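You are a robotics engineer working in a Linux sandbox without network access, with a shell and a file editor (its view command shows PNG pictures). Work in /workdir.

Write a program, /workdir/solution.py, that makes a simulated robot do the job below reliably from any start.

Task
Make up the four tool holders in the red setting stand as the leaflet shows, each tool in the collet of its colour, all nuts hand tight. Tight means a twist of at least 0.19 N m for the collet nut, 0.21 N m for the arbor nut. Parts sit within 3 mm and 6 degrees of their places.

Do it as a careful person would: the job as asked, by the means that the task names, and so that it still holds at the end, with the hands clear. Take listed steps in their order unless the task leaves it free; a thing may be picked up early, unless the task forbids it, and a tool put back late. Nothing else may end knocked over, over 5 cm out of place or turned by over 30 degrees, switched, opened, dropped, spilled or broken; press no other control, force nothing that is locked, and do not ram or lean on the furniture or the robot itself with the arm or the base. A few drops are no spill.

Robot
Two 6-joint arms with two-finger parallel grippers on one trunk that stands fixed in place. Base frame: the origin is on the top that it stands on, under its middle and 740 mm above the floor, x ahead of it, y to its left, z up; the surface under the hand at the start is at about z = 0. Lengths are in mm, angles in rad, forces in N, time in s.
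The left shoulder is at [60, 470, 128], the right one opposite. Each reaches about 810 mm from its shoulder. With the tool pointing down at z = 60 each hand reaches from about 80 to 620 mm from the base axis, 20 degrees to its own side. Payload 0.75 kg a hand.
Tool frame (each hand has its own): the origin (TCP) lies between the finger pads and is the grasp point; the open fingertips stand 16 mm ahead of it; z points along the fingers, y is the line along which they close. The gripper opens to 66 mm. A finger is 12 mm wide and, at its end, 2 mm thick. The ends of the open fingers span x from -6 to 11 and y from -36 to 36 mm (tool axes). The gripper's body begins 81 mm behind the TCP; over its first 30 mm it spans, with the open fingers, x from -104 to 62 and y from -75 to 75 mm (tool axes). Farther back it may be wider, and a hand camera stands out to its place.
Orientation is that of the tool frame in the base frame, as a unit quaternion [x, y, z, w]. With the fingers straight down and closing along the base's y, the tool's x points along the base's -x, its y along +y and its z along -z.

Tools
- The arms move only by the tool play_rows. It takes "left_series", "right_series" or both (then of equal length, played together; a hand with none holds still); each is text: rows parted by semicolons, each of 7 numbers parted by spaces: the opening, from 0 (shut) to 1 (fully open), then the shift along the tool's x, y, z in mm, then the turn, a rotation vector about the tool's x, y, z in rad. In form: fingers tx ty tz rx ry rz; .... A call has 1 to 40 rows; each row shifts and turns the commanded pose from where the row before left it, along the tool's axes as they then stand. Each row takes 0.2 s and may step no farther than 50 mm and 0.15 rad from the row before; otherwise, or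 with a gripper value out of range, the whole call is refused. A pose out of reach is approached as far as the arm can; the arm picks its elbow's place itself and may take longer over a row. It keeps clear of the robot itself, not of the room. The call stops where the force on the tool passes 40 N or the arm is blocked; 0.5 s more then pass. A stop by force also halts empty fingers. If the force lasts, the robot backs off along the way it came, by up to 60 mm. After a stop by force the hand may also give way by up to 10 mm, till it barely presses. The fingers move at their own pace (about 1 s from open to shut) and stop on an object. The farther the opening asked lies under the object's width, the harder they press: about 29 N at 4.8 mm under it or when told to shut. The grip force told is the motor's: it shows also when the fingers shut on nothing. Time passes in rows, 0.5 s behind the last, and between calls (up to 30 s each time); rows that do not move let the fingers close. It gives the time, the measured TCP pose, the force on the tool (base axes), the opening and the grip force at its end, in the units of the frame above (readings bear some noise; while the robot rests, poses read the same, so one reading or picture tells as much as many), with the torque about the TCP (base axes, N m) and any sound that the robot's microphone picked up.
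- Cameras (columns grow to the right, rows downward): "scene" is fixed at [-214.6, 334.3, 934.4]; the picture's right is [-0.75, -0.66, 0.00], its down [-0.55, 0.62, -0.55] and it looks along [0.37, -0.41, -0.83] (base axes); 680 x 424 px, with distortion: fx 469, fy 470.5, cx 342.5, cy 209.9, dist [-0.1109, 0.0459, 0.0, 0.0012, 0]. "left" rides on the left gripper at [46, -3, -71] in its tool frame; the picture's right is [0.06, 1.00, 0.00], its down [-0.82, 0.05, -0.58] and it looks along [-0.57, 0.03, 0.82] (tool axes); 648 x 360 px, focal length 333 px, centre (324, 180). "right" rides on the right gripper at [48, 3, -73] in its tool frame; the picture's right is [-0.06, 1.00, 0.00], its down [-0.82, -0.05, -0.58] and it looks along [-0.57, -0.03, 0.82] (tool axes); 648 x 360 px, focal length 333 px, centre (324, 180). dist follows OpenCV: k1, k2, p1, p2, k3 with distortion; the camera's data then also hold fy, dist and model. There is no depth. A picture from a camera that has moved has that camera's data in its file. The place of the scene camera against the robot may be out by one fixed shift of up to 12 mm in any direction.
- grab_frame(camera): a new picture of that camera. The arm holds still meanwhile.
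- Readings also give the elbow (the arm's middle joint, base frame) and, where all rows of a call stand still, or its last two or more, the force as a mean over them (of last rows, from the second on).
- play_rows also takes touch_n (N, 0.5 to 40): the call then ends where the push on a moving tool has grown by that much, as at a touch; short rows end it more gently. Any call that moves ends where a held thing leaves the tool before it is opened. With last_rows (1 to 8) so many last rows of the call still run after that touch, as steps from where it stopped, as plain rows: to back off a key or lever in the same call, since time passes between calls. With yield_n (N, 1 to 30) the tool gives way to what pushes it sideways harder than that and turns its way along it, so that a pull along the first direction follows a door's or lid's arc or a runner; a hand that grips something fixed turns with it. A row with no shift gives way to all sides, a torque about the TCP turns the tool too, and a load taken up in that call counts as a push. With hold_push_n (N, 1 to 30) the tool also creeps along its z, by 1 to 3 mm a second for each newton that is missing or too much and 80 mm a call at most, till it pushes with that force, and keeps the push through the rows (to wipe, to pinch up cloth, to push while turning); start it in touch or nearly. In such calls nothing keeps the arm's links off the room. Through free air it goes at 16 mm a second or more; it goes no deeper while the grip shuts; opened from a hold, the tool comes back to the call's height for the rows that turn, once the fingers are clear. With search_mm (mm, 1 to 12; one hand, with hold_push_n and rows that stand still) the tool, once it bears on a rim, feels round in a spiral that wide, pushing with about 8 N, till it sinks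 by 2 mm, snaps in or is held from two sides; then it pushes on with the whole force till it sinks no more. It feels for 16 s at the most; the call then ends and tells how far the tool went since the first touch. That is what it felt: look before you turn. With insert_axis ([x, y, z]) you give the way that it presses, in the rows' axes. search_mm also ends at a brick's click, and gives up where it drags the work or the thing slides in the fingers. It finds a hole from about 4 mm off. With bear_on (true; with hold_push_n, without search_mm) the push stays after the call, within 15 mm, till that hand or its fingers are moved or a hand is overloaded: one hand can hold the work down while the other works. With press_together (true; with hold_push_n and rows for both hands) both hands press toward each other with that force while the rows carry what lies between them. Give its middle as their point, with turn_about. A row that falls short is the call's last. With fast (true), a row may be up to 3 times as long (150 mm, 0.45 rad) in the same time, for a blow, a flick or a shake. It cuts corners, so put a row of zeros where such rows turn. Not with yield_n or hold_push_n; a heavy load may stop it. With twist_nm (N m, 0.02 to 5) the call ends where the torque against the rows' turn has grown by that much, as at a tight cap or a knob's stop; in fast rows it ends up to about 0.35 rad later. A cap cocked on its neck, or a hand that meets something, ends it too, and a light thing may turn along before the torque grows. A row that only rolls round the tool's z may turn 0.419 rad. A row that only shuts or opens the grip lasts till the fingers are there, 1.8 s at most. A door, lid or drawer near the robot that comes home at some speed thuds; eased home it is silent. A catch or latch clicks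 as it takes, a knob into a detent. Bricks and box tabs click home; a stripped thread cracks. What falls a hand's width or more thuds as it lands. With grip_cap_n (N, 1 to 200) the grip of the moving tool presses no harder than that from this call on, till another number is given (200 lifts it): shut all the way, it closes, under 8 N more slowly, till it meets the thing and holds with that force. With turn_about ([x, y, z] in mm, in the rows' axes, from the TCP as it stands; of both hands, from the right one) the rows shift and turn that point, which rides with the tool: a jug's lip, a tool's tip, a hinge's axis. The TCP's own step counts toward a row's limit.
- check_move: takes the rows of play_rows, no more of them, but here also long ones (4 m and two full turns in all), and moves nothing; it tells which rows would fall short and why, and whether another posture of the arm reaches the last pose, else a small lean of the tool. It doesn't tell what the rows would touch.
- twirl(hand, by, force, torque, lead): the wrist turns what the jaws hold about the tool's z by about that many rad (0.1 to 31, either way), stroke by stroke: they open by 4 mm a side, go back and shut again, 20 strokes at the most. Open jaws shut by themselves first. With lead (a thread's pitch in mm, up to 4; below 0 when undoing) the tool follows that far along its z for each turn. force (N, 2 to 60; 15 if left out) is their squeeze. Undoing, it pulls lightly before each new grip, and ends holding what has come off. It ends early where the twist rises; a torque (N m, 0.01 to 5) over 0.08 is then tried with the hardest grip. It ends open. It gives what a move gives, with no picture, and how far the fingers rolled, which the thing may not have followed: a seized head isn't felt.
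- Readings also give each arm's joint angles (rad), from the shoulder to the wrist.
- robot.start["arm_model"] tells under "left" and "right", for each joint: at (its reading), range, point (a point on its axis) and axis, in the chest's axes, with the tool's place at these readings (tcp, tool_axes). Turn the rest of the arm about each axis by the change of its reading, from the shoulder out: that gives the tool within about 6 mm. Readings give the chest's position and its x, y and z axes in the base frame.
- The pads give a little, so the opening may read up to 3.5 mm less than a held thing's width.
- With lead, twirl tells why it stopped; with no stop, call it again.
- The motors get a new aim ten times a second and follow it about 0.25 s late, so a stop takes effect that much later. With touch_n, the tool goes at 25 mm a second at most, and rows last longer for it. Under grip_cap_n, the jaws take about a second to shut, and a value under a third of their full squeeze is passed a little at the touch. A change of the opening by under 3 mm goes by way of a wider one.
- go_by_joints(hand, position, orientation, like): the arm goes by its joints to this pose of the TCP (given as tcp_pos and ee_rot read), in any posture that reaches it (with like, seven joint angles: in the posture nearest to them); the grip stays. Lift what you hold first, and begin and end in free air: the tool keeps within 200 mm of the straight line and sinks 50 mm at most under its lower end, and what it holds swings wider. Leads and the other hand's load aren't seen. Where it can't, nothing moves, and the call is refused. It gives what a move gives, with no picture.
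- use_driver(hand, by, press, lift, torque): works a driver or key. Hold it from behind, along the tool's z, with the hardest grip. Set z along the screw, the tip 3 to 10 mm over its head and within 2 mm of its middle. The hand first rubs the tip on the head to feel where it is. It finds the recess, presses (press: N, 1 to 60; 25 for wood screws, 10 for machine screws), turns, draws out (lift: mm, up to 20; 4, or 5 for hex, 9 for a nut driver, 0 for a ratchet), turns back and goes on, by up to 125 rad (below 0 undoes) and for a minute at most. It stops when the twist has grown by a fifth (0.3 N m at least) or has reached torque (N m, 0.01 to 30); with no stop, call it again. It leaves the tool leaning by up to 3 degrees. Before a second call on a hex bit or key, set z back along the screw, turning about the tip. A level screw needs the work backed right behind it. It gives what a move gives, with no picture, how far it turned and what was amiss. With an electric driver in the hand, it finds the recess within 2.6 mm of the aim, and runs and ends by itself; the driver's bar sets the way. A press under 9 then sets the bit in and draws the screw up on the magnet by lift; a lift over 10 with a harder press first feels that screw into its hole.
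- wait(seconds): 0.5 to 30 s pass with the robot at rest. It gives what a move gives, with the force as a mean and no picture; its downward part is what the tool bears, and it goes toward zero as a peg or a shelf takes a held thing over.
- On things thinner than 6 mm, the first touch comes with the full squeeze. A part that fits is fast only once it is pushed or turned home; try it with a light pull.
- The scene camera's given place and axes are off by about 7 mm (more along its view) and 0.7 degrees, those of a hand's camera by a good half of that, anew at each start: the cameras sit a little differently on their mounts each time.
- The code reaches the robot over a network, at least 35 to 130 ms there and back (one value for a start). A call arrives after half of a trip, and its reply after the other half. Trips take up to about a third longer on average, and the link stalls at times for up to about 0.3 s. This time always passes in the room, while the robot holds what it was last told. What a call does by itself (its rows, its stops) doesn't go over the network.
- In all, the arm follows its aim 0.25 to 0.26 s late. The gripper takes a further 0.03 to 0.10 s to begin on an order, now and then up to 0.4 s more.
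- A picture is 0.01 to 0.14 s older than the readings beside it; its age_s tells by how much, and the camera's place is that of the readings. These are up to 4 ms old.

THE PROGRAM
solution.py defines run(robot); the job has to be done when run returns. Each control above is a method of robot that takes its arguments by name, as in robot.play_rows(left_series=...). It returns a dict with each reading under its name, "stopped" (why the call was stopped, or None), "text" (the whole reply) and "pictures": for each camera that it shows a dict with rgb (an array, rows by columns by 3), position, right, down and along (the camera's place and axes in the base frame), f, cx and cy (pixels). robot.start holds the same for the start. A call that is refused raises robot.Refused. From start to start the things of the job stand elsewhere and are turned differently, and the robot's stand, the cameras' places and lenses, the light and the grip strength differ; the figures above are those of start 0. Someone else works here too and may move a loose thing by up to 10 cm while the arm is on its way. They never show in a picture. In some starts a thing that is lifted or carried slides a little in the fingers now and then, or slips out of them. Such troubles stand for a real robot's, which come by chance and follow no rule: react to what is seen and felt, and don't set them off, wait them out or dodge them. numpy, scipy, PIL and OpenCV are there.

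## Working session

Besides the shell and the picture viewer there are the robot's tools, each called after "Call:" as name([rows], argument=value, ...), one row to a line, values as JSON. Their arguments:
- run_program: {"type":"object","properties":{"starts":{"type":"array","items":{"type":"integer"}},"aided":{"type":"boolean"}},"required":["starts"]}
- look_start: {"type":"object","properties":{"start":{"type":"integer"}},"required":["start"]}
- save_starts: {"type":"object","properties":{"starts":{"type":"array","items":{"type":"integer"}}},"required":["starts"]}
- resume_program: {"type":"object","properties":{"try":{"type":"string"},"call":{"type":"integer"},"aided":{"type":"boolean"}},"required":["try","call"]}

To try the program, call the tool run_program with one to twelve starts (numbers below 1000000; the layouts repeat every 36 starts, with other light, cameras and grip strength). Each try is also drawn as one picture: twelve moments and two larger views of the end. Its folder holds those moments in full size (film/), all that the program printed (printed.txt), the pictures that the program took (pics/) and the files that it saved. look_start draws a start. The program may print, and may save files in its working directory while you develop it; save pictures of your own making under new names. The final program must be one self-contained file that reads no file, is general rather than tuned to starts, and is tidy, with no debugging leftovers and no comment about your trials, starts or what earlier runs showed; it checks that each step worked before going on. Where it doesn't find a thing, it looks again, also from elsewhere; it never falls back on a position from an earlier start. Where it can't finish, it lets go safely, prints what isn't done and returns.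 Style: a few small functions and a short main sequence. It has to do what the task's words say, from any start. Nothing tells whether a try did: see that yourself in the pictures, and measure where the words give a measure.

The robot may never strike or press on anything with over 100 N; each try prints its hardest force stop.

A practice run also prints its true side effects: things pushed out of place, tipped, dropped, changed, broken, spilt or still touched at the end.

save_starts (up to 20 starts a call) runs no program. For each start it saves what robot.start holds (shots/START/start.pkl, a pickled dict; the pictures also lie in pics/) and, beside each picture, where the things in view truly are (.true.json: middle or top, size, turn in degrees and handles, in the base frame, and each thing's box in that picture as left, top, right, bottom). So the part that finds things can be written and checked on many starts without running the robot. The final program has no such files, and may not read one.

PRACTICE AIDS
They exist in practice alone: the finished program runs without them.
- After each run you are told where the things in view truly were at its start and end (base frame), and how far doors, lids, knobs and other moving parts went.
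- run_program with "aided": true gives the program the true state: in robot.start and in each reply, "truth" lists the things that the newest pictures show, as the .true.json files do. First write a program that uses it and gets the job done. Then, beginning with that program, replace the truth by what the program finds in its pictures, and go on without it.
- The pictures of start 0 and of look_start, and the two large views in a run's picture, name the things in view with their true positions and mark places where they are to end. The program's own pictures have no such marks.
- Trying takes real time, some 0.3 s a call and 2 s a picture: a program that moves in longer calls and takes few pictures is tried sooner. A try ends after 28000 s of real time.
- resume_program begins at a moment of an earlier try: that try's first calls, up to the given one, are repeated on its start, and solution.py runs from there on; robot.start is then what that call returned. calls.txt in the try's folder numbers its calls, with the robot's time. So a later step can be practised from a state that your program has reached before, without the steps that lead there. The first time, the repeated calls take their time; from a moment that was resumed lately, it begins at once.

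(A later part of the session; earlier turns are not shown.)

```bash
cd /workdir && cat src/d_*.py src/e_*.py
```

```text
# ---------------------------------------------------------------- arms

UPPER_ARM, FOREARM, HAND = np.array([59.55, 0, 300.0]), 300.0, 199.9
ELBOW_SET = np.arctan2(UPPER_ARM[X], UPPER_ARM[Z])
# The joints stay in these ranges, clear of their stops, a straight elbow and a straight wrist.
JOINT_LOW = np.array([-2.2, -1.6, 0.42, -2.9, 0.2, -2.95])
JOINT_HIGH = np.array([2.2, 1.17, 2.9, 2.9, 2.14, 2.95])
# By friction each joint trails its command by so much, and by a share of its sag on top.
FRICTION, LOAD_FRICTION = np.array([0.004, 0.002, 0.007, 0.002, 0.002, 0.004]), np.array([0, 0.62, 0.15, 0, 0, 0])
STIFFNESS = np.array([43.0, 265.0, 227.0, 40.0, 37.0, 20.0])   # N m for each rad
OPEN = 66.0


def link_poses(joints):
    """Poses of the forearm and of the tool in the shoulder's frame."""
    q = np.moveaxis(joints, -1, 0)
    forearm = spin(Z, q[0]) @ spin(Y, q[1]) @ shift(UPPER_ARM) @ spin(Y, q[2])
    return forearm, forearm @ shift(FOREARM * UP) @ spin(Z, q[3]) @ spin(Y, q[4]) @ spin(Z, q[5]) @ shift(HAND * UP)


def joints_for(tool):
    """Joints for tool poses in the shoulder's frame; NaN where the wrist is out of reach."""
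    wrist = place(tool) - HAND * tool[..., :3, Z]
    out, upper = length(wrist[..., :2]), length(UPPER_ARM)
    cosine = (length(wrist) ** 2 - upper ** 2 - FOREARM ** 2) / (2 * upper * FOREARM)
    bend = np.arccos(np.where((np.abs(cosine) < 1) & (out > 90), cosine, np.nan))
    waist = np.arctan2(wrist[..., Y], wrist[..., X])
    lean = np.arctan2(out, wrist[..., Z]) - np.arctan2(FOREARM * np.sin(bend), upper + FOREARM * np.cos(bend))
    m = spin(Y, -lean - bend) @ spin(Z, -waist) @ tool
    return np.stack([waist, lean - ELBOW_SET, bend + ELBOW_SET, np.arctan2(m[..., 1, 2], m[..., 0, 2]),
                     np.arccos(np.clip(m[..., 2, 2], -1, 1)), np.arctan2(m[..., 2, 1], -m[..., 2, 0])], -1)


def sag(joints):
    """How far gravity pulls the joints beyond their commands."""
    q = np.moveaxis(joints, -1, 0)
    upper, fore = np.sin(q[1] + ELBOW_SET), np.sin(q[1] + q[2])
    pitch = np.cos(q[1] + q[2]) * np.cos(q[3]) * np.sin(q[4]) + fore * np.cos(q[4])
    return np.stack([0 * fore, 0.010 * upper + 0.009 * fore + 0.003 * pitch, 0.012 * fore + 0.004 * pitch,
                     0 * fore, 0.006 * pitch, 0 * fore], -1)


def sag_by_load(joints, middle):
    """How far each newton of a load at a point of the tool's frame pulls the joints."""
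    nudged = joints[..., None, :] + 0.001 * np.eye(7, 6)
    height = carried(link_poses(nudged)[1], middle[None])[..., 0, Z]
    return (height[..., 6:] - height[..., :6]) / STIFFNESS


def straight(start, end, step=12.0):
    """Poses from one to another along a line, the first left out."""
    twist = to_twist(inverse(start) @ end)
    count = int(max(length(twist[3:]) / step, length(twist[:3]) / 0.148)) + 1
    return start @ from_twist(np.linspace(0, 1, count + 1)[1:, None] * twist)


class Arm:
    """One arm with its gripper and camera. Poses and joints are the true ones, as far as the calibration knows them."""

    def __init__(self, robot, side):
        self.robot, self.side = robot, side
        self.sign = 1 if side == "left" else -1
        self.built_shoulder = np.add(robot.start["arm_model"][side]["point"][1], robot.start["chest position"])
        self.read(robot.start)
        picture = robot.start["pictures"][side]
        camera = shift(picture["position"])
        camera[:3, :3] = Rotation.from_matrix(np.transpose([picture["right"], picture["down"], picture["along"]])).as_matrix()
        self.built_mount = inverse(self.told) @ camera
        self.lens = Lens(picture)
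        self.set_errors(np.zeros(15))
        self.opening = OPEN
        self.held, self.in_hand, self.grip = None, None, None
        self.mishaps = np.zeros((0, 6))
        self.forget_command()

    def set_errors(self, errors):
        """Takes the joints' offsets (6), the twist of the camera on its mount (6) and the shoulder's shift (3)."""
        self.errors, self.offsets = errors, errors[:6]
        self.mount = self.built_mount @ from_twist(errors[6:12])
        self.base = shift(self.built_shoulder + errors[12:])

    def read(self, reply):
        self.angles = reply[self.side + "_joint angles"]
        self.reading = np.delete(self.angles, 2) * [-self.sign, 1, 1, -self.sign, 1, -self.sign]
        self.told = shift(reply[self.side + "_tcp_pos"])
        self.told[:3, :3] = Rotation.from_quat(reply[self.side + "_ee_rot"]).as_matrix()
        self.gap, self.torque = reply[self.side + "_finger_gap"], np.array(reply[self.side + "_ft_torque"])
        return reply

    def sag(self, joints):
        if self.held is None:
            return sag(joints)
        return sag(joints) + WEIGHTS.get(self.held.name, 0.5) * sag_by_load(joints, self.held.at(self.in_hand).centre)

    def friction(self, joints):
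        return FRICTION + LOAD_FRICTION * np.abs(self.sag(joints))

    def take(self, thing, in_hand):
        """Notes what the hand holds from now on, if anything."""
        before = self.sag(self.reading)
        self.held, self.in_hand = thing, in_hand
        self.bias = self.bias + before - self.sag(self.reading)

    def forget_command(self):
        """After a stop or a push the robot's command lies somewhere near the measured pose."""
        self.command, self.command_known, self.bias = self.reading, False, -self.sag(self.reading)

    def renew_command(self):
        """Gives the robot a known command that holds the arm where it is. This needs free air around the hand."""
        command = self.reading - self.sag(self.reading)
        goal = self.told @ inverse(link_poses(self.reading)[1]) @ link_poses(command)[1]
        with suppress(self.robot.Refused):
            self.read(self.robot.go_by_joints(hand=self.side, position=place(goal).tolist(), like=list(self.angles),
                                              orientation=Rotation.from_matrix(goal[:3, :3]).as_quat().tolist()))
            self.command, self.command_known, self.bias = command, True, -self.sag(self.reading)

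    def holds(self):
        """Whether the fingers are shut on something as wide as their grip expects."""
        return self.opening == 0 and self.grip.width - 5.5 < self.gap < self.grip.width + 3

    @property
    def load(self):
        """The held part, where it is now."""
        return self.held.at(self.tool @ self.in_hand)

    @property
    def joints(self):
        return self.reading + self.offsets

    @property
    def tool(self):
        return self.tool_at(self.joints)

    def tool_at(self, joints):
        return self.base @ link_poses(joints)[1]

    def solve(self, tool, margin=0.0):
        """Joints for tool poses; NaN where they cannot be reached with a margin."""
        joints = joints_for(inverse(self.base) @ tool)
        reading = joints - self.offsets
        return np.where(((reading > JOINT_LOW + margin) & (reading < JOINT_HIGH - margin)).all(-1)[..., None], joints, np.nan)

    def row(self, step=np.zeros(6)):
        return " ".join(f"{value:.5f}" for value in (self.opening / OPEN, *step[3:], *step[:3]))

    def rows(self, poses):
        return [self.row(step) for step in to_twist(inverse(poses[:-1]) @ poses[1:])]

    def commanded_poses(self, commands):
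        """Poses that lead through commanded joints in steps that are small enough for a row."""
        poses = [link_poses(self.command)[1]]
        for pose in link_poses(commands)[1]:
            poses.extend(straight(poses[-1], pose, 49.0))
        return np.array(poses)

    def allowed(self, poses):
        """Whether the robot finds the way through commanded poses in reach and clear of its own body."""
        rows = self.rows(poses[np.unique(np.linspace(0, len(poses) - 1, 41).astype(int))])
        try:
            return "every row is in reach" in self.robot.check_move(**{self.side + "_series": ";".join(rows)})["text"]
        except self.robot.Refused:
            return False

    def play(self, rows, **options):
        for first in range(0, len(rows), 40):
            reply = self.read(self.robot.play_rows(**{self.side + "_series": ";".join(rows[first:first + 40])}, **options))
            if reply["stopped"]:
                break
        if reply["stopped"] or "hold_push_n" in options:
            self.forget_command()
        return reply

    def commands_for(self, path):
        """Commands that take the arm through joints, leading each joint by its friction."""
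        path = np.vstack([self.joints, path]) - self.offsets
        leads = [np.clip((self.command - self.reading - self.bias) / self.friction(self.reading), -1, 1)]
        for step in np.diff(path, axis=0):
            leads.append(np.where(np.abs(step) > 0.001, np.sign(step), leads[-1]))
        return (path + self.bias + self.sag(self.reading) - self.sag(path) + leads * self.friction(path))[1:], leads[-1]

    def follow(self, path, free=True):
        """Moves through joints and tells whether it got there. In free air the joints' pull is learned anew."""
        start, (commands, lead) = self.reading, self.commands_for(path)
        poses = self.commanded_poses(commands)
        if not self.allowed(poses) or self.play(self.rows(poses))["stopped"]:
            self.mishaps = np.vstack([self.mishaps, path[-1]])
            return False
        self.command = commands[-1]
        self.bias = self.bias + self.sag(start) - self.sag(self.reading)
        lag, friction = self.command - self.reading, self.friction(self.reading)
        if free:
            moved = ((self.reading - start) * lead > 0.002) | (np.abs(self.reading - start) > 0.03)
            self.bias = np.clip(np.where(moved, (self.bias + lag - lead * friction) / 2, self.bias), lag - friction, lag + friction)
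        return np.abs(lag).max() < 0.25

    def shunned(self, joints):
        """A cost for postures near those at which something went wrong."""
        return 8 * np.exp(-(length(joints[:, None] - self.mishaps) / 0.3) ** 2).sum(1)

    def look(self):
        picture = self.robot.grab_frame(camera=self.side)["pictures"][self.side]
        return View(self, np.ascontiguousarray(picture["rgb"]), self.reading, self.gap)

    def roll(self, angle, step=0.4, **options):
        """Turns the tool about its own axis. Tells whether it was stopped."""
        count = int(abs(angle) / step) + 1
        self.command = self.command + angle * np.eye(6)[5]
        return bool(self.play([self.row(np.r_[0, 0, angle / count, 0, 0, 0])] * count, **options)["stopped"])

    def set_opening(self, opening):
        self.opening = float(np.clip(opening, 0, OPEN))
        self.play([self.row()])

    def release(self, opening):
        """Opens the fingers, once the arm neither presses nor pulls."""
        poses = self.commanded_poses((self.reading + self.bias)[None])
        self.command = self.reading + self.bias
        self.play(self.rows(poses))
        self.set_opening(opening)


# ---------------------------------------------------------------- free space and travel

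def box(low, high, step=15):
    """Points on the faces of a box."""
    points = grid(*[span(a, b, step) for a, b in zip(low, high)])
    return points[((points == low) | (points == high)).any(1)]


HAND_POINTS = np.vstack([box((-24, -75, -100), (24, 75, -80), 17),      # rail
                         box((36, -18, -92), (62, 18, -68), 18),        # camera
                         box((-118, -27, -134), (-45, 27, -98), 19),    # bracket
                         [(45 * np.cos(a), 45 * np.sin(a), z) for a in circle(8) for z in (-140, -180, -220)]])
FINGER_POINTS = np.array([(x, y, z) for z in (16, 8, 0, -10, -22, -35, -48, -60, -72) for wide in [min(1, (16 - z) / 64)]
                          for x in span(-3 - 23 * wide, 9 + 17 * wide, 14) for y in span(0, 3 + 22 * wide, 14)])


def finger_points(opening):
    finger = FINGER_POINTS + [0, opening / 2, 0]
    return np.vstack([finger, finger * [1, -1, 1]])


FOREARM_POINTS = np.array([(40 * np.cos(a), 40 * np.sin(a), z) for a in circle(6) for z in span(100, 300, 50)])


class Heights:
    """How high the table and all that stands on it rise, widened by several margins. None is kept from a given floor."""
    CELL, CORNER, SHAPE = 2.5, np.array([-300.0, -1000.0]), (500, 800)
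    MARGINS = np.array([0, 2.5, 5, 10, 15, 25])

    def __init__(self, points, floor=-np.inf):
        top = np.zeros(self.SHAPE, np.float32)
        np.maximum.at(top, self.cells(points), points[:, Z].astype(np.float32))
        top = cv2.morphologyEx(top, cv2.MORPH_CLOSE, np.ones((3, 3), np.uint8))
        ground = np.minimum(top, floor)
        top[top <= floor] = -99
        layers = [top]
        for more in np.diff(self.MARGINS):
            size = 2 * int(more / self.CELL) + 1
            layers.append(cv2.dilate(layers[-1], cv2.getStructuringElement(cv2.MORPH_ELLIPSE, (size, size))) + np.float32(more))
        self.layers = np.maximum(np.dstack(layers), ground[..., None])

    def cells(self, points):
        index = np.clip(np.round((points[..., :2] - self.CORNER) / self.CELL), 0, np.array(self.SHAPE) - 1).astype(int)
        return index[..., 0], index[..., 1]

    def top(self, points):
        return self.layers[(*self.cells(points), 0)]

    def clearance(self, points):
        """The widest margin that each set of points keeps; below zero where it touches."""
        kept = (points[..., 2:] > self.layers[self.cells(points)]).all(-2).sum(-1)
        return np.r_[-2.5, self.MARGINS][kept]

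    def hides(self, eye, points):
        """Whether something stands between the eye and each point."""
        line = points[..., None, :] + np.linspace(0.04, 0.8, 20)[:, None] * (eye - points)[..., None, :]
        return (line[..., Z] < self.top(line)).any(-1)


def disc(x, y, radius, height):
    points = grid(span(-radius, radius, 4), span(-radius, radius, 4), [height])
    return points[length(points[:, :2]) <= radius] + [x, y, 0]


def body_points(arm, joints):
    forearm, tool = link_poses(joints)
    return np.concatenate([carried(arm.base @ tool, HAND_POINTS), carried(arm.base @ forearm, FOREARM_POINTS)], 1)


def arm_clearance(arm, heights, joints, opening, load=np.zeros((0, 3))):
    """Clearance of the forearm, the hand and the points of a load (in the tool's frame) at each of the joints."""
    ahead = np.vstack([finger_points(opening), load])
    return np.concatenate([np.minimum(heights.clearance(body_points(arm, part)), heights.clearance(carried(arm.tool_at(part), ahead)))
                           for part in np.array_split(joints, len(joints) // 200 + 1)])


def joint_line(corners, step=0.04):
    return np.vstack([corners[:1]] + [np.linspace(a, b, int(np.abs(b - a).max() / step) + 2)[1:] for a, b in zip(corners, corners[1:])])


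def paced(path, pace):
    """The joints of a path that lie a row apart; a pace of 1 is the full speed."""
    poses = link_poses(path)[1]
    steps = to_twist(inverse(poses[:-1]) @ poses[1:])
    effort = np.r_[0, np.cumsum(np.maximum(length(steps[:, :3]) / 0.13, length(steps[:, 3:]) / 43) + 1e-9)]
    marks = np.linspace(0, effort[-1], int(effort[-1] / pace) + 2)[1:]
    return np.transpose([np.interp(marks, effort, column) for column in path.T])


def raised(arm, joints, rise):
    """The same wrist, drawn up and in."""
    tool = arm.tool_at(joints)
    inward = unit((place(arm.base) - place(tool)) * [1, 1, 0])
    options = arm.solve(shift(rise * UP + np.arange(0, 200, 15)[:, None] * inward) @ tool)
    options = options[~np.isnan(options[:, 0])]
    return options[0] if len(options) else joints


def ways(arm, goal):
    """Yields ways to the joints as lists of corners: first the direct ones, then some roundabout ones."""
    start, rng = arm.joints, np.random.default_rng(len(arm.mishaps))
    yield [start, goal]
    for rise in (40, 90, 160):
        first, last = raised(arm, start, rise), raised(arm, goal, rise)
        yield [start, first, last, goal]
        yield [start, first, raised(arm, (first + last) / 2, rise), last, goal]
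        yield [start, first, *[np.r_[joints[0], -0.5, 1.5, joints[3:]] for joints in (first, last)], last, goal]
    for _ in range(40):
        first, last = (raised(arm, joints, rng.uniform(20, 160)) for joints in (start, goal))
        middle = first + rng.uniform() * (last - first) + rng.normal([0, -0.3, -0.2, 0, 0, 0], [0.3, 0.3, 0.3, 0.4, 0.4, 0.4])
        yield [start, first, np.clip(middle, JOINT_LOW + 0.1, JOINT_HIGH - 0.1), last, goal]


def routes(arm, heights, goal):
    """Yields paths to the joints that keep clear of everything: those with room to spare, then the tight ones."""
    load = np.zeros((0, 3)) if arm.held is None else carried(arm.in_hand, arm.held.solid.skin[::15])
    tight = []
    for corners in ways(arm, goal):
        path = joint_line(np.array(corners))
        kept = arm_clearance(arm, heights, path, max(arm.gap, arm.opening), load)
        tool = place(arm.tool_at(path))
        away = length(tool - tool[0]), length(tool - tool[-1])
        wanted = np.minimum(25, np.minimum(kept[0] + away[0] / 5, kept[-1] + away[1] / 5))
        shortfall = np.maximum(wanted - 5 - kept, 0).sum()
        if shortfall == 0:
            yield path
        elif not np.any((kept < 0) & (wanted > 15)):
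            tight.append((shortfall + 30 * np.sum(kept < 0) + len(path) / 5, path))
    yield from (path for _, path in sorted(tight, key=lambda entry: entry[0])[:5])


def travel(arm, heights, goal, pace=1.0):
    if not arm.command_known:
        arm.renew_command()
    arm.bias = -arm.sag(arm.reading)
    for path in routes(arm, heights, goal):
        path = paced(path, pace)
        if arm.allowed(arm.commanded_poses(arm.commands_for(path)[0])):
            if arm.follow(path):
                return
            raise Trouble("the %s arm was stopped on its way" % arm.side)
    arm.mishaps = np.vstack([arm.mishaps, goal])
    raise Trouble("there is no free way for the %s arm" % arm.side)


def glide(arm, goal, step=15.0, free=True):
    """Moves the tool along a line."""
    path = arm.solve(straight(arm.tool, goal, step))
    if np.isnan(path).any() or np.abs(np.diff(np.vstack([arm.joints, path]), axis=0)).max() > 0.8:
        arm.mishaps = np.vstack([arm.mishaps, arm.joints])
        raise Trouble("the %s arm cannot reach" % arm.side)
    if not arm.follow(path, free):
        raise Trouble("the %s hand was stopped" % arm.side)


def settle(arm, goal, tolerance=1.0, point=np.zeros(3), step=15.0):
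    """Brings the tool to a pose in free air, correcting till a point of its frame is in place.

    Height counts half. Returns how far off the point stays.
    """
    misses = []
    for _ in range(8):
        glide(arm, goal, step)
        misses.append(carried(arm.tool, point[None])[0] - carried(goal, point[None])[0])
        blocked = len(misses) > 2 and length(misses[-1]) > 4 and length(np.ptp(misses[-3:], axis=0)) < 2
        if blocked or length(misses[-1] * [1, 1, 0.5]) < tolerance:
            break
    dbg("settle", len(misses), misses[-1])
    return length(misses[-1])


def descend(arm):
    """Lowers the hand till it, or what it holds, rests on something."""
    for _ in range(30):
        height = arm.tool[Z, 3]
        glide(arm, shift(-12 * UP) @ arm.tool, 6, free=False)
        if arm.tool[Z, 3] > height - 4:
            return
```

```bash
cd /workdir && cat src/f_*.py src/g_*.py
```

```text
# ---------------------------------------------------------------- the work cell

PARKED = np.array([0.0, -0.55, 1.45, 0.0, 1.75, 0.0])
TRUNK = disc(0, 0, 55, 900)


class Cell:
    """What is known of the table: the fixtures, the parts and the room that is not known to be free."""

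    def __init__(self, robot):
        self.arms = [Arm(robot, "left"), Arm(robot, "right")]
        self.stations = {arm: view_stations(arm) for arm in self.arms}
        self.stand, self.board, self.sightings = None, None, []
        self.pots = [Thing("pot", POT, None) for _ in range(4)]
        self.rack_pots, self.sockets, self.slabs, self.things = [], [], [], []
        self.surveyed, self.last_seen, self.searches = False, {}, dict.fromkeys(KINDS, 0)
        self.chance = np.random.default_rng(0)

    def set_stand(self, pose):
        self.stand = pose
        for number, pot in enumerate(self.pots):
            pot.pose = None if pose is None else pose @ shift([0, (1.5 - number) * POT_PITCH, 0])

    def around(self, without=()):
        """All solids whose place is known."""
        solids = self.pots + self.rack_pots + self.sockets + self.things
        return [thing for thing in solids if thing.pose is not None and thing not in without]

    def column(self, point, without=()):
        """The upright solids that stand over or under a point."""
        return [thing for thing in self.around(without) if thing.axis[Z] > 0.95 and length((place(thing.pose) - point)[:2]) < 12]

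    def berths(self, name):
        """Places at which a part may stand in or on something."""
        others = self.sockets if name in CUTTERS else self.rack_pots if name in HOLDERS else []
        return ([place(pot.pose) + (SEATED[name] + KEY_HEIGHT * (name in HOLDERS)) * UP for pot in self.pots]
                + [place(other.pose) + RACK_POT.top * (name in HOLDERS) * UP for other in others])

    def loose(self, names):
        return [thing for thing in self.things if thing.name in names and not thing.fitted and thing.pose is not None]

    def missing(self, name):
        return KINDS[name].count - sum(thing.name == name for thing in self.things)

    def on_board(self, points):
        if self.board is None:
            return np.zeros(len(points), bool)
        return (np.abs(carried(inverse(self.board), points)[:, :2]) < BOARD_SIZE / 2).all(1)

    def support(self, point):
        return BOARD_TOP * self.on_board(point[None])[0]

    def forget(self, thing, point):
        """Notes that a part is no longer where it was, but likely near a point."""
        self.things.remove(thing)
        self.last_seen[thing.name], self.searches[thing.name] = point, 0

    def unseen(self):
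        """Points on top of the room that something unknown may take up."""
        points = grid(span(-100, 800, 4), span(-800, 800, 4), [170])
        if self.surveyed:
            points[:, Z] = max([40] + [kind.solid.top + 10 for kind in KINDS.values() if self.missing(kind.name)])
        else:
            points[points[:, X] > 450, Z] = 290
        return points

    def heights(self, without=(), cautious=False, floor=-np.inf):
        shoulders = [disc(*place(arm.base)[:2], radius, height) for arm in self.arms for radius, height in ((105, 90), (88, 170))]
        points = [TRUNK, *shoulders, *self.slabs] + ([self.unseen()] if cautious else [])
        return Heights(np.vstack(points + [thing.skin() for thing in self.around(without)]), floor)

    def parked(self, arm):
        return np.abs(arm.joints - PARKED)[:3].max() < 0.25

    def park(self, arm):
        if not self.parked(arm):
            travel(arm, self.heights(cautious=True), np.r_[PARKED[:5], np.clip(arm.joints[5], -1.5, 1.5)])

    def move(self, arm, joints, pace=1.0):
        """Takes an arm to the joints, once the other one is parked."""
        self.park(self.arms[arm is self.arms[0]])
        travel(arm, self.heights(cautious=True), joints, pace)

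    def look_from(self, arm, joints):
        self.move(arm, joints)
        return arm.look()


def view_stations(arm):
    """A spread of joints at which the arm's camera looks down on the table."""
    rng = np.random.default_rng(1)
    count = 30000
    eye = rng.uniform([0, -150, 240], [560, 750, 480], (count, 3)) * [1, arm.sign, 1]
    along = unit(np.c_[rng.normal(0, 0.5, (count, 2)), -np.ones(count)])
    joints = arm.solve(pointing(eye, along) @ spin(Z, rng.uniform(-np.pi, np.pi, count)) @ inverse(arm.mount))
    return joints[(np.abs(joints[:, 3]) < 1.3) & (np.abs(joints[:, 0]) < 1.7)][:2500]


def coverage(arm, joints, points, border=25):
    """For each of the joints, which points the camera would show, and from how far."""
    seen = carried(inverse(arm.tool_at(joints) @ arm.mount), points)
    free = cv2.erode(arm.lens.between_fingers(arm.mount, arm.gap).astype(np.uint8), np.ones((border, border), np.uint8))
    return lookup(free, arm.lens.project(seen)) > 0, length(seen)


def free_stations(cell, arm):
    stations = cell.stations[arm]
    return stations[arm_clearance(arm, cell.heights(cautious=True), stations, OPEN) >= 25]


def effort(arm, joints):
    """Rough time that the arm needs to get to the joints."""
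    return (np.abs(joints - arm.joints) * [2, 1.5, 1.5, 1.4, 1.4, 1.4]).max(-1)


def viewpoints(cell, arm, thing, elevation):
    """Joints from which an arm's camera shows a thing well, near to some elevation, and the cost of each."""
    reach, rise, bearing, roll = grid([130, 170, 230], np.radians([30, 45, 60, 80]), circle(16), circle(8)).T
    toward = -np.c_[np.cos(rise) * np.cos(bearing), np.cos(rise) * np.sin(bearing), np.sin(rise)]
    cameras = pointing(thing.centre - (reach + thing.solid.bound)[:, None] * toward, toward) @ spin(Z, roll) @ spin(X, -0.3)
    joints = arm.solve(cameras @ inverse(arm.mount), 0.05)
    cost = reach / 40 + 4 * np.abs(rise - elevation) + 3 * np.abs(toward @ thing.axis) * (abs(thing.axis[Z]) < 0.7) + np.abs(joints[:, 3])
    reached = np.isfinite(cost)
    joints, cost, points = joints[reached], cost[reached], thing.skin()[::len(thing.solid.skin) // 40]
    if len(joints):
        heights = cell.heights([thing, *cell.column(place(thing.pose))])
        hidden = np.array([heights.hides(eye, points + 3 * UP) for eye in place(cameras[reached])])
        cost += 12 * np.mean(hidden | ~coverage(arm, joints, points)[0], axis=1) + arm.shunned(joints)
        cost += np.where(arm_clearance(arm, cell.heights(cautious=True), joints, OPEN) < 25, np.inf, 0)
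    return joints[np.isfinite(cost)], cost[np.isfinite(cost)]


def look_at(cell, arms, thing, elevation, earlier=()):
    """A good view of a thing by the best placed of some arms, from another side than the earlier views."""
    options = []
    for arm in arms:
        joints, cost = viewpoints(cell, arm, thing, elevation)
        bearings = unit(place(arm.tool_at(joints) @ arm.mount) - thing.centre)
        cost += 1.5 * length(joints - arm.joints) + sum(20 * np.maximum(bearings @ unit(view.eye - thing.centre) - 0.6, 0) for view in earlier)
        options += [(cost.min(), arm, joints[cost.argmin()])] if len(cost) else []
    if not options:
        raise Trouble("no camera can get to the %s" % thing.name)
    _, arm, joints = min(options, key=lambda option: option[0])
    arm.opening = OPEN
    return cell.look_from(arm, joints)


# ---------------------------------------------------------------- calibration on the stand

def guess_stand(view):
    """The pose of the stand that best explains the red in a view, and how well it does (0 to 1)."""
    red = view.mask("red")
    solid = np.minimum.reduce([cv2.blur(view.plan(red * view.free, height), (19, 19)) for height in (35, 55, 80)])
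    options = grid(span(150, 450, 4), span(-350, 350, 4), np.radians(span(-24, 24, 3)))
    pots = options[:, None, :2] + POT_PITCH * np.arange(-1.5, 2)[:, None] * np.c_[-np.sin(options[:, 2]), np.cos(options[:, 2])][:, None]
    values = solid[plan_cells(pots)]
    score = (values.mean(1) + values.min(1)) / 2
    x, y, yaw = options[score.argmax()]
    return shift([x, y, 0]) @ spin(Z, yaw), score.max()


def aligned_to_red(view, stand, pots, most=70):
    """The stand's pose, swung about the camera till its outline covers the red in the picture."""
    expected = np.zeros((HEIGHT + 2 * most, WIDTH + 2 * most), np.float32)
    for pot in pots:
        cv2.fillConvexPoly(expected, cv2.convexHull((view.project(pot.skin()[::7]) + most).astype(np.int32)), 1)
    match = cv2.matchTemplate(expected, (2 * view.mask("red") - 1) * view.free, cv2.TM_CCORR)
    down, right = (most - np.array(np.unravel_index(match.argmax(), match.shape))) / view.arm.lens.focal
    return view.pose @ spin(Y, right) @ spin(X, -down) @ inverse(view.pose) @ stand


def sight_stand(cell, view, guess):
    """Measures the stand from the camera and, if that worked, corrects the calibration with it."""
    pots = [pot.at(guess @ inverse(cell.stand) @ pot.pose) for pot in cell.pots]
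    start = aligned_to_red(view, guess, pots)
    pots = [pot.at(start @ inverse(guess) @ pot.pose) for pot in pots]
    pose, information, share = fit_edges([view], pots, [], start, doubt_of(0.08, 25), (14, 9, 6, 4, 2.5, 2))
    if share < 0.45:
        return False
    cell.sightings.append((view.arm, view.reading, inverse(view.pose) @ pose, np.linalg.inv(information + 1e-4 * np.eye(6))))
    adjust_calibration(cell)
    return True


def adjust_calibration(cell):
    """Fits both arms' errors and the stand's place to all sightings."""
    usual = np.tile(np.r_[[0.035] * 6, [0.007] * 3, [6.0] * 3, [1.0] * 3], 2)
    groups = []
    for arm in cell.arms:
        own = [sighting[1:] for sighting in cell.sightings if sighting[0] is arm]
        if own:
            readings, seen, doubts = map(np.array, zip(*own))
            ahead = arm.tool_at(readings + arm.offsets) @ arm.mount @ seen
            nudges = [to_twist(inverse(ahead) @ arm.tool_at(readings + arm.offsets + nudge) @ arm.mount @ seen) for nudge in 0.0007 * np.eye(6)]
            doubts = doubts + np.einsum("kni,knj->nij", nudges, nudges) + doubt_of(0.0005, 0.15)
            groups.append((arm, readings, inverse(seen), np.linalg.inv(np.linalg.cholesky(doubts))))

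    def misfit(values):
        for number, arm in enumerate(cell.arms):
            arm.set_errors(values[15 * number:15 * number + 15])
        cell.set_stand(shift([*values[30:32], 0]) @ spin(Z, values[32]))
        misses = [values[:30] / usual]
        for arm, readings, unseen, whiten in groups:
            twists = to_twist(unseen @ inverse(arm.tool_at(readings + arm.offsets) @ arm.mount) @ cell.stand)
            miss = np.einsum("nij,nj->ni", whiten, twists)
            misses.append((miss / (1 + (miss ** 2).sum(1, keepdims=True) / 50) ** 0.35).ravel())
        return np.concatenate(misses)

    start = np.r_[cell.arms[0].errors, cell.arms[1].errors, place(cell.stand)[:2], np.arctan2(cell.stand[1, 0], cell.stand[0, 0])]
    misfit(least_squares(misfit, start, x_scale=np.r_[usual, 20, 20, 0.05], max_nfev=40, ftol=1e-5).x)


def first_sight(cell, arm):
    """Finds the stand with an arm that is not calibrated yet."""
    stations, guess, known = free_stations(cell, arm), cell.stand, cell.stand
    for _ in range(10):
        if guess is None:
            wanted = grid([230, 300, 370], span(-330, 330, 30), [50])
        else:
            wanted = carried(guess, grid([-50, 50], span(-180, 180, 30), [15, 85]))
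        shown, distance = coverage(arm, stations, wanted)
        steep = place(arm.tool_at(stations) @ arm.mount)[:, 2:] / distance
        best = np.argmax((shown * steep).mean(1) - distance.mean(1) / 1000 - effort(arm, stations) / 100)
        view = cell.look_from(arm, stations[best])
        stations = stations[length(stations - stations[best]) > 0.6]
        arm.lens.balance([view])
        guess, score = guess_stand(view)
        cell.set_stand(guess if known is None else known)
        if score > 0.45 and sight_stand(cell, view, guess):
            return view
        cell.set_stand(known)
        guess = guess if score > 0.3 and known is None else known
    raise Trouble("the %s camera does not find the stand" % arm.side)


def calibrate(cell, arm, count=9):
    """Looks at the stand from postures that differ as much as possible. Returns the views."""
    views = [first_sight(cell, arm)]
    stations, tried = free_stations(cell, arm), [arm.joints]
    while len(views) < count:
        if len(tried) > 2 * count:
            raise Trouble("the %s arm cannot be calibrated" % arm.side)
        shown, distance = coverage(arm, stations, np.vstack([pot.skin()[::300] for pot in cell.pots]))
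        novelty = np.min([length((stations - joints) * [2, 1.5, 1.5, 1, 1.2, 0.5]) for joints in tried], axis=0)
        worth = np.minimum(novelty, 0.5 * len(views) + 0.3) * np.minimum(shown.mean(1), 0.8) ** 2 / distance.mean(1)
        tried.append(stations[np.argmax(worth / (1 + effort(arm, stations) / 15))])
        view = cell.look_from(arm, tried[-1])
        if sight_stand(cell, view, cell.stand):
            views.append(view)
    arm.lens.balance(views)
    return views


# ---------------------------------------------------------------- survey

TABLE_MIDDLE, TABLE_REACH = np.array([340, -40]), np.array([380, 780])
TABLE_POINTS = grid(span(0, 700, 35), span(-780, 660, 35), [20])


def well_seen(arm, joints, points, farthest=520):
    """For each of the joints, which points the camera shows from near enough and from above."""
    shown, distance = coverage(arm, joints, points, 41)
    height = place(arm.tool_at(joints) @ arm.mount)[:, 2:] - points[:, Z]
    return shown & (distance < farthest) & (height > 0.62 * distance)


def sweep(cell, arm, points, worth, least, farthest=520):
    """Yields views of the points, the most rewarding first, while any promises more than the least worth."""
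    arm.opening, stations = OPEN, cell.chance.permutation(free_stations(cell, arm))[:700]
    seen = well_seen(arm, stations, points, farthest)
    while True:
        heights, gains = cell.heights(), seen @ worth / (1 + effort(arm, stations) / 12)
        best = np.argsort(-gains)[:25]
        clear = [seen[k] & ~heights.hides(place(arm.tool_at(stations[k]) @ arm.mount), points) for k in best]
        choice = np.argmax([gains[k] * (c @ worth) / (seen[k] @ worth + 1e-9) for k, c in zip(best, clear)])
        if clear[choice] @ worth < least:
            return
        worth[clear[choice]] *= 0.15
        seen[best[choice]] = False
        yield cell.look_from(arm, stations[best[choice]])


# ---------------------------------------------------------------- finding the fixtures

BOARD_TOP = 24.0
BOARD_SIZE = np.array([260.0, 244.0])
TOOL_HOLES = np.array([[108.0, y, 8] for y in (-72, 0, 72)])
LEAFLET_LEAN, LEAFLET_WIDTH, LEAFLET_HEIGHT = np.radians(30), 420.0, 268.0


def slab(pose, low, high, top):
    return carried(pose, grid(span(low[X], high[X], 3), span(low[Y], high[Y], 3), [top]))


def printed_points(views):
    """Places of the small features that several views share beyond the stand."""
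    sift, features, points = cv2.SIFT_create(600), [], [np.zeros((0, 3))]
    for view in views:
        beyond = view.on_level(np.dstack(np.indices((HEIGHT, WIDTH))[::-1]), 0)[..., X] > 420
        keys, looks = sift.detectAndCompute(cv2.cvtColor(view.rgb, cv2.COLOR_RGB2GRAY), (beyond & view.free).astype(np.uint8))
        if len(keys) < 20:
            continue
        rays, looks = view.rays(np.array([key.pt for key in keys])), unit(looks)
        for eye, other_rays, other_looks in features:
            alike = looks @ other_looks.T
            match = alike.argmax(1)
            mutual = (alike.argmax(0)[match] == np.arange(len(match))) & (alike.max(1) > 0.85)
            own, other = rays[mutual], other_rays[match[mutual]]
            normal = np.cross(own, other)
            reach = (np.cross(eye - view.eye, other) * normal).sum(1) / (length(normal) ** 2 + 1e-12)
            meet = (np.abs(unit(normal) @ (eye - view.eye)) < 2) & (length(normal) > 0.15) & (reach > 50)
            points.append((view.eye + reach[:, None] * own)[meet])
        features.append((view.eye, rays, looks))
    return np.vstack(points)


def find_leaflet(views):
    """Points on top of the leaflet and its prop, or None."""
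    points = printed_points(views)
    points = points[(np.abs(points - [580, 0, 145]) < [220, 650, 130]).all(1)]
    on_sheet, best = points[:0], None
    for yaw in np.radians(span(-30, 30, 0.5)):
        turned = carried(spin(Z, -yaw), points)
        foot = turned[:, X] - np.tan(LEAFLET_LEAN) * turned[:, Z]
        line = np.convolve(np.bincount(np.clip(foot, 0, 999).astype(int), minlength=9), np.ones(5), "same").argmax()
        if np.sum(np.abs(foot - line) < 3) > len(on_sheet):
            on_sheet, best = turned[np.abs(foot - line) < 3], spin(Z, yaw) @ shift([line, 0, 0])
    if len(on_sheet) < 40:
        return None
    across = np.sort(on_sheet[:, Y])
    first = np.argmax(np.searchsorted(across, across + LEAFLET_WIDTH - 20) - np.arange(len(across)))
    across = across[(across >= across[first]) & (across < across[first] + LEAFLET_WIDTH - 20)]
    cover = grid(span(-4, 230, 3), span(across[-2] - LEAFLET_WIDTH + 5, across[1] + LEAFLET_WIDTH - 5, 3), [0])
    cover[:, Z] = np.clip((cover[:, X] + 4) / np.tan(LEAFLET_LEAN), 6, LEAFLET_HEIGHT)
    return carried(best, cover)


def consensus(views, images, height):
    """The mean of the views' images on a level, steep and near views counting most, and the weight behind it."""
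    rows, columns = np.ogrid[:PLAN_SHAPE[0], :PLAN_SHAPE[1]]
    total, weights = 0, 1e-6
    for view, image in zip(views, images):
        below, drop = (view.eye[:2] - PLAN_CORNER) / PLAN_CELL, (view.eye[Z] - height) / PLAN_CELL
        weight = (drop ** 2 / ((rows - below[X]) ** 2 + (columns - below[Y]) ** 2 + drop ** 2)).astype(np.float32) ** 3
        total = total + view.plan(image * view.free, height) * weight
        weights = weights + view.plan(view.free, height) * weight
    return (total / weights).astype(np.float32), weights


def find_board(views):
    """The pose of the wooden board, or None."""
    wood, weight = consensus(views, (view.mask("wood") for view in views), BOARD_TOP)
    gain = ((wood - 0.35) * (weight > 0.02)).astype(np.float32)
    best, best_score = None, 0.2 * BOARD_SIZE.prod() / PLAN_CELL ** 2
    for yaw in np.radians(span(-44, 44, 1)):
        outline = carried(spin(Z, yaw), np.array([[-1, -1, 0], [1, -1, 0], [1, 1, 0], [-1, 1, 0]]) * np.r_[BOARD_SIZE / 2, 0])
        shape = cv2.fillConvexPoly(np.zeros((181, 181), np.float32), np.round(outline[:, [Y, X]] / PLAN_CELL + 90).astype(np.int32), 1)
        score = cv2.filter2D(gain, -1, shape, borderType=cv2.BORDER_CONSTANT) * BOARD_SIZE.prod() / PLAN_CELL ** 2 / shape.sum()
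        if score.max() > best_score:
            best, best_score = shift(plan_points(score == score.max(), 0)[0]) @ spin(Z, yaw), score.max()
    return best


def find_rack(views):
    """The pose of the rack of white pots, or None."""
    bright, weight = consensus(views, (np.minimum(view.hsv(view.rgb)[..., 2], 1.15) * view.mask("white") for view in views), RACK_POT.top)
    radius = np.hypot(*np.ogrid[-20:21, -20:21]) * PLAN_CELL
    bands = [((radius > low) & (radius < high)).astype(np.float32) for low, high in ((10, 15), (19, 25), (29, 35))]
    inner, rim, outer = (cv2.filter2D(bright, -1, band / band.sum()) for band in bands)
    rims = (rim - np.maximum(inner, outer)) * (weight > 0.05)
    places = plan_points((rims > 0.1) & (rims == cv2.dilate(rims, np.ones((3, 3)))), 0)
    corners = grid([0, RACK_PITCH], [0, RACK_PITCH], [0])
    poses = (shift(places)[:, None] @ spin(Z, circle(240))).reshape(-1, 4, 4)
    scores = np.sort(rims[plan_cells(carried(poses, corners))], 1)[:, 1:].mean(1)
    return poses[scores.argmax()] @ shift([RACK_PITCH / 2, RACK_PITCH / 2, 0]) if np.any(scores > 0.12) else None
```

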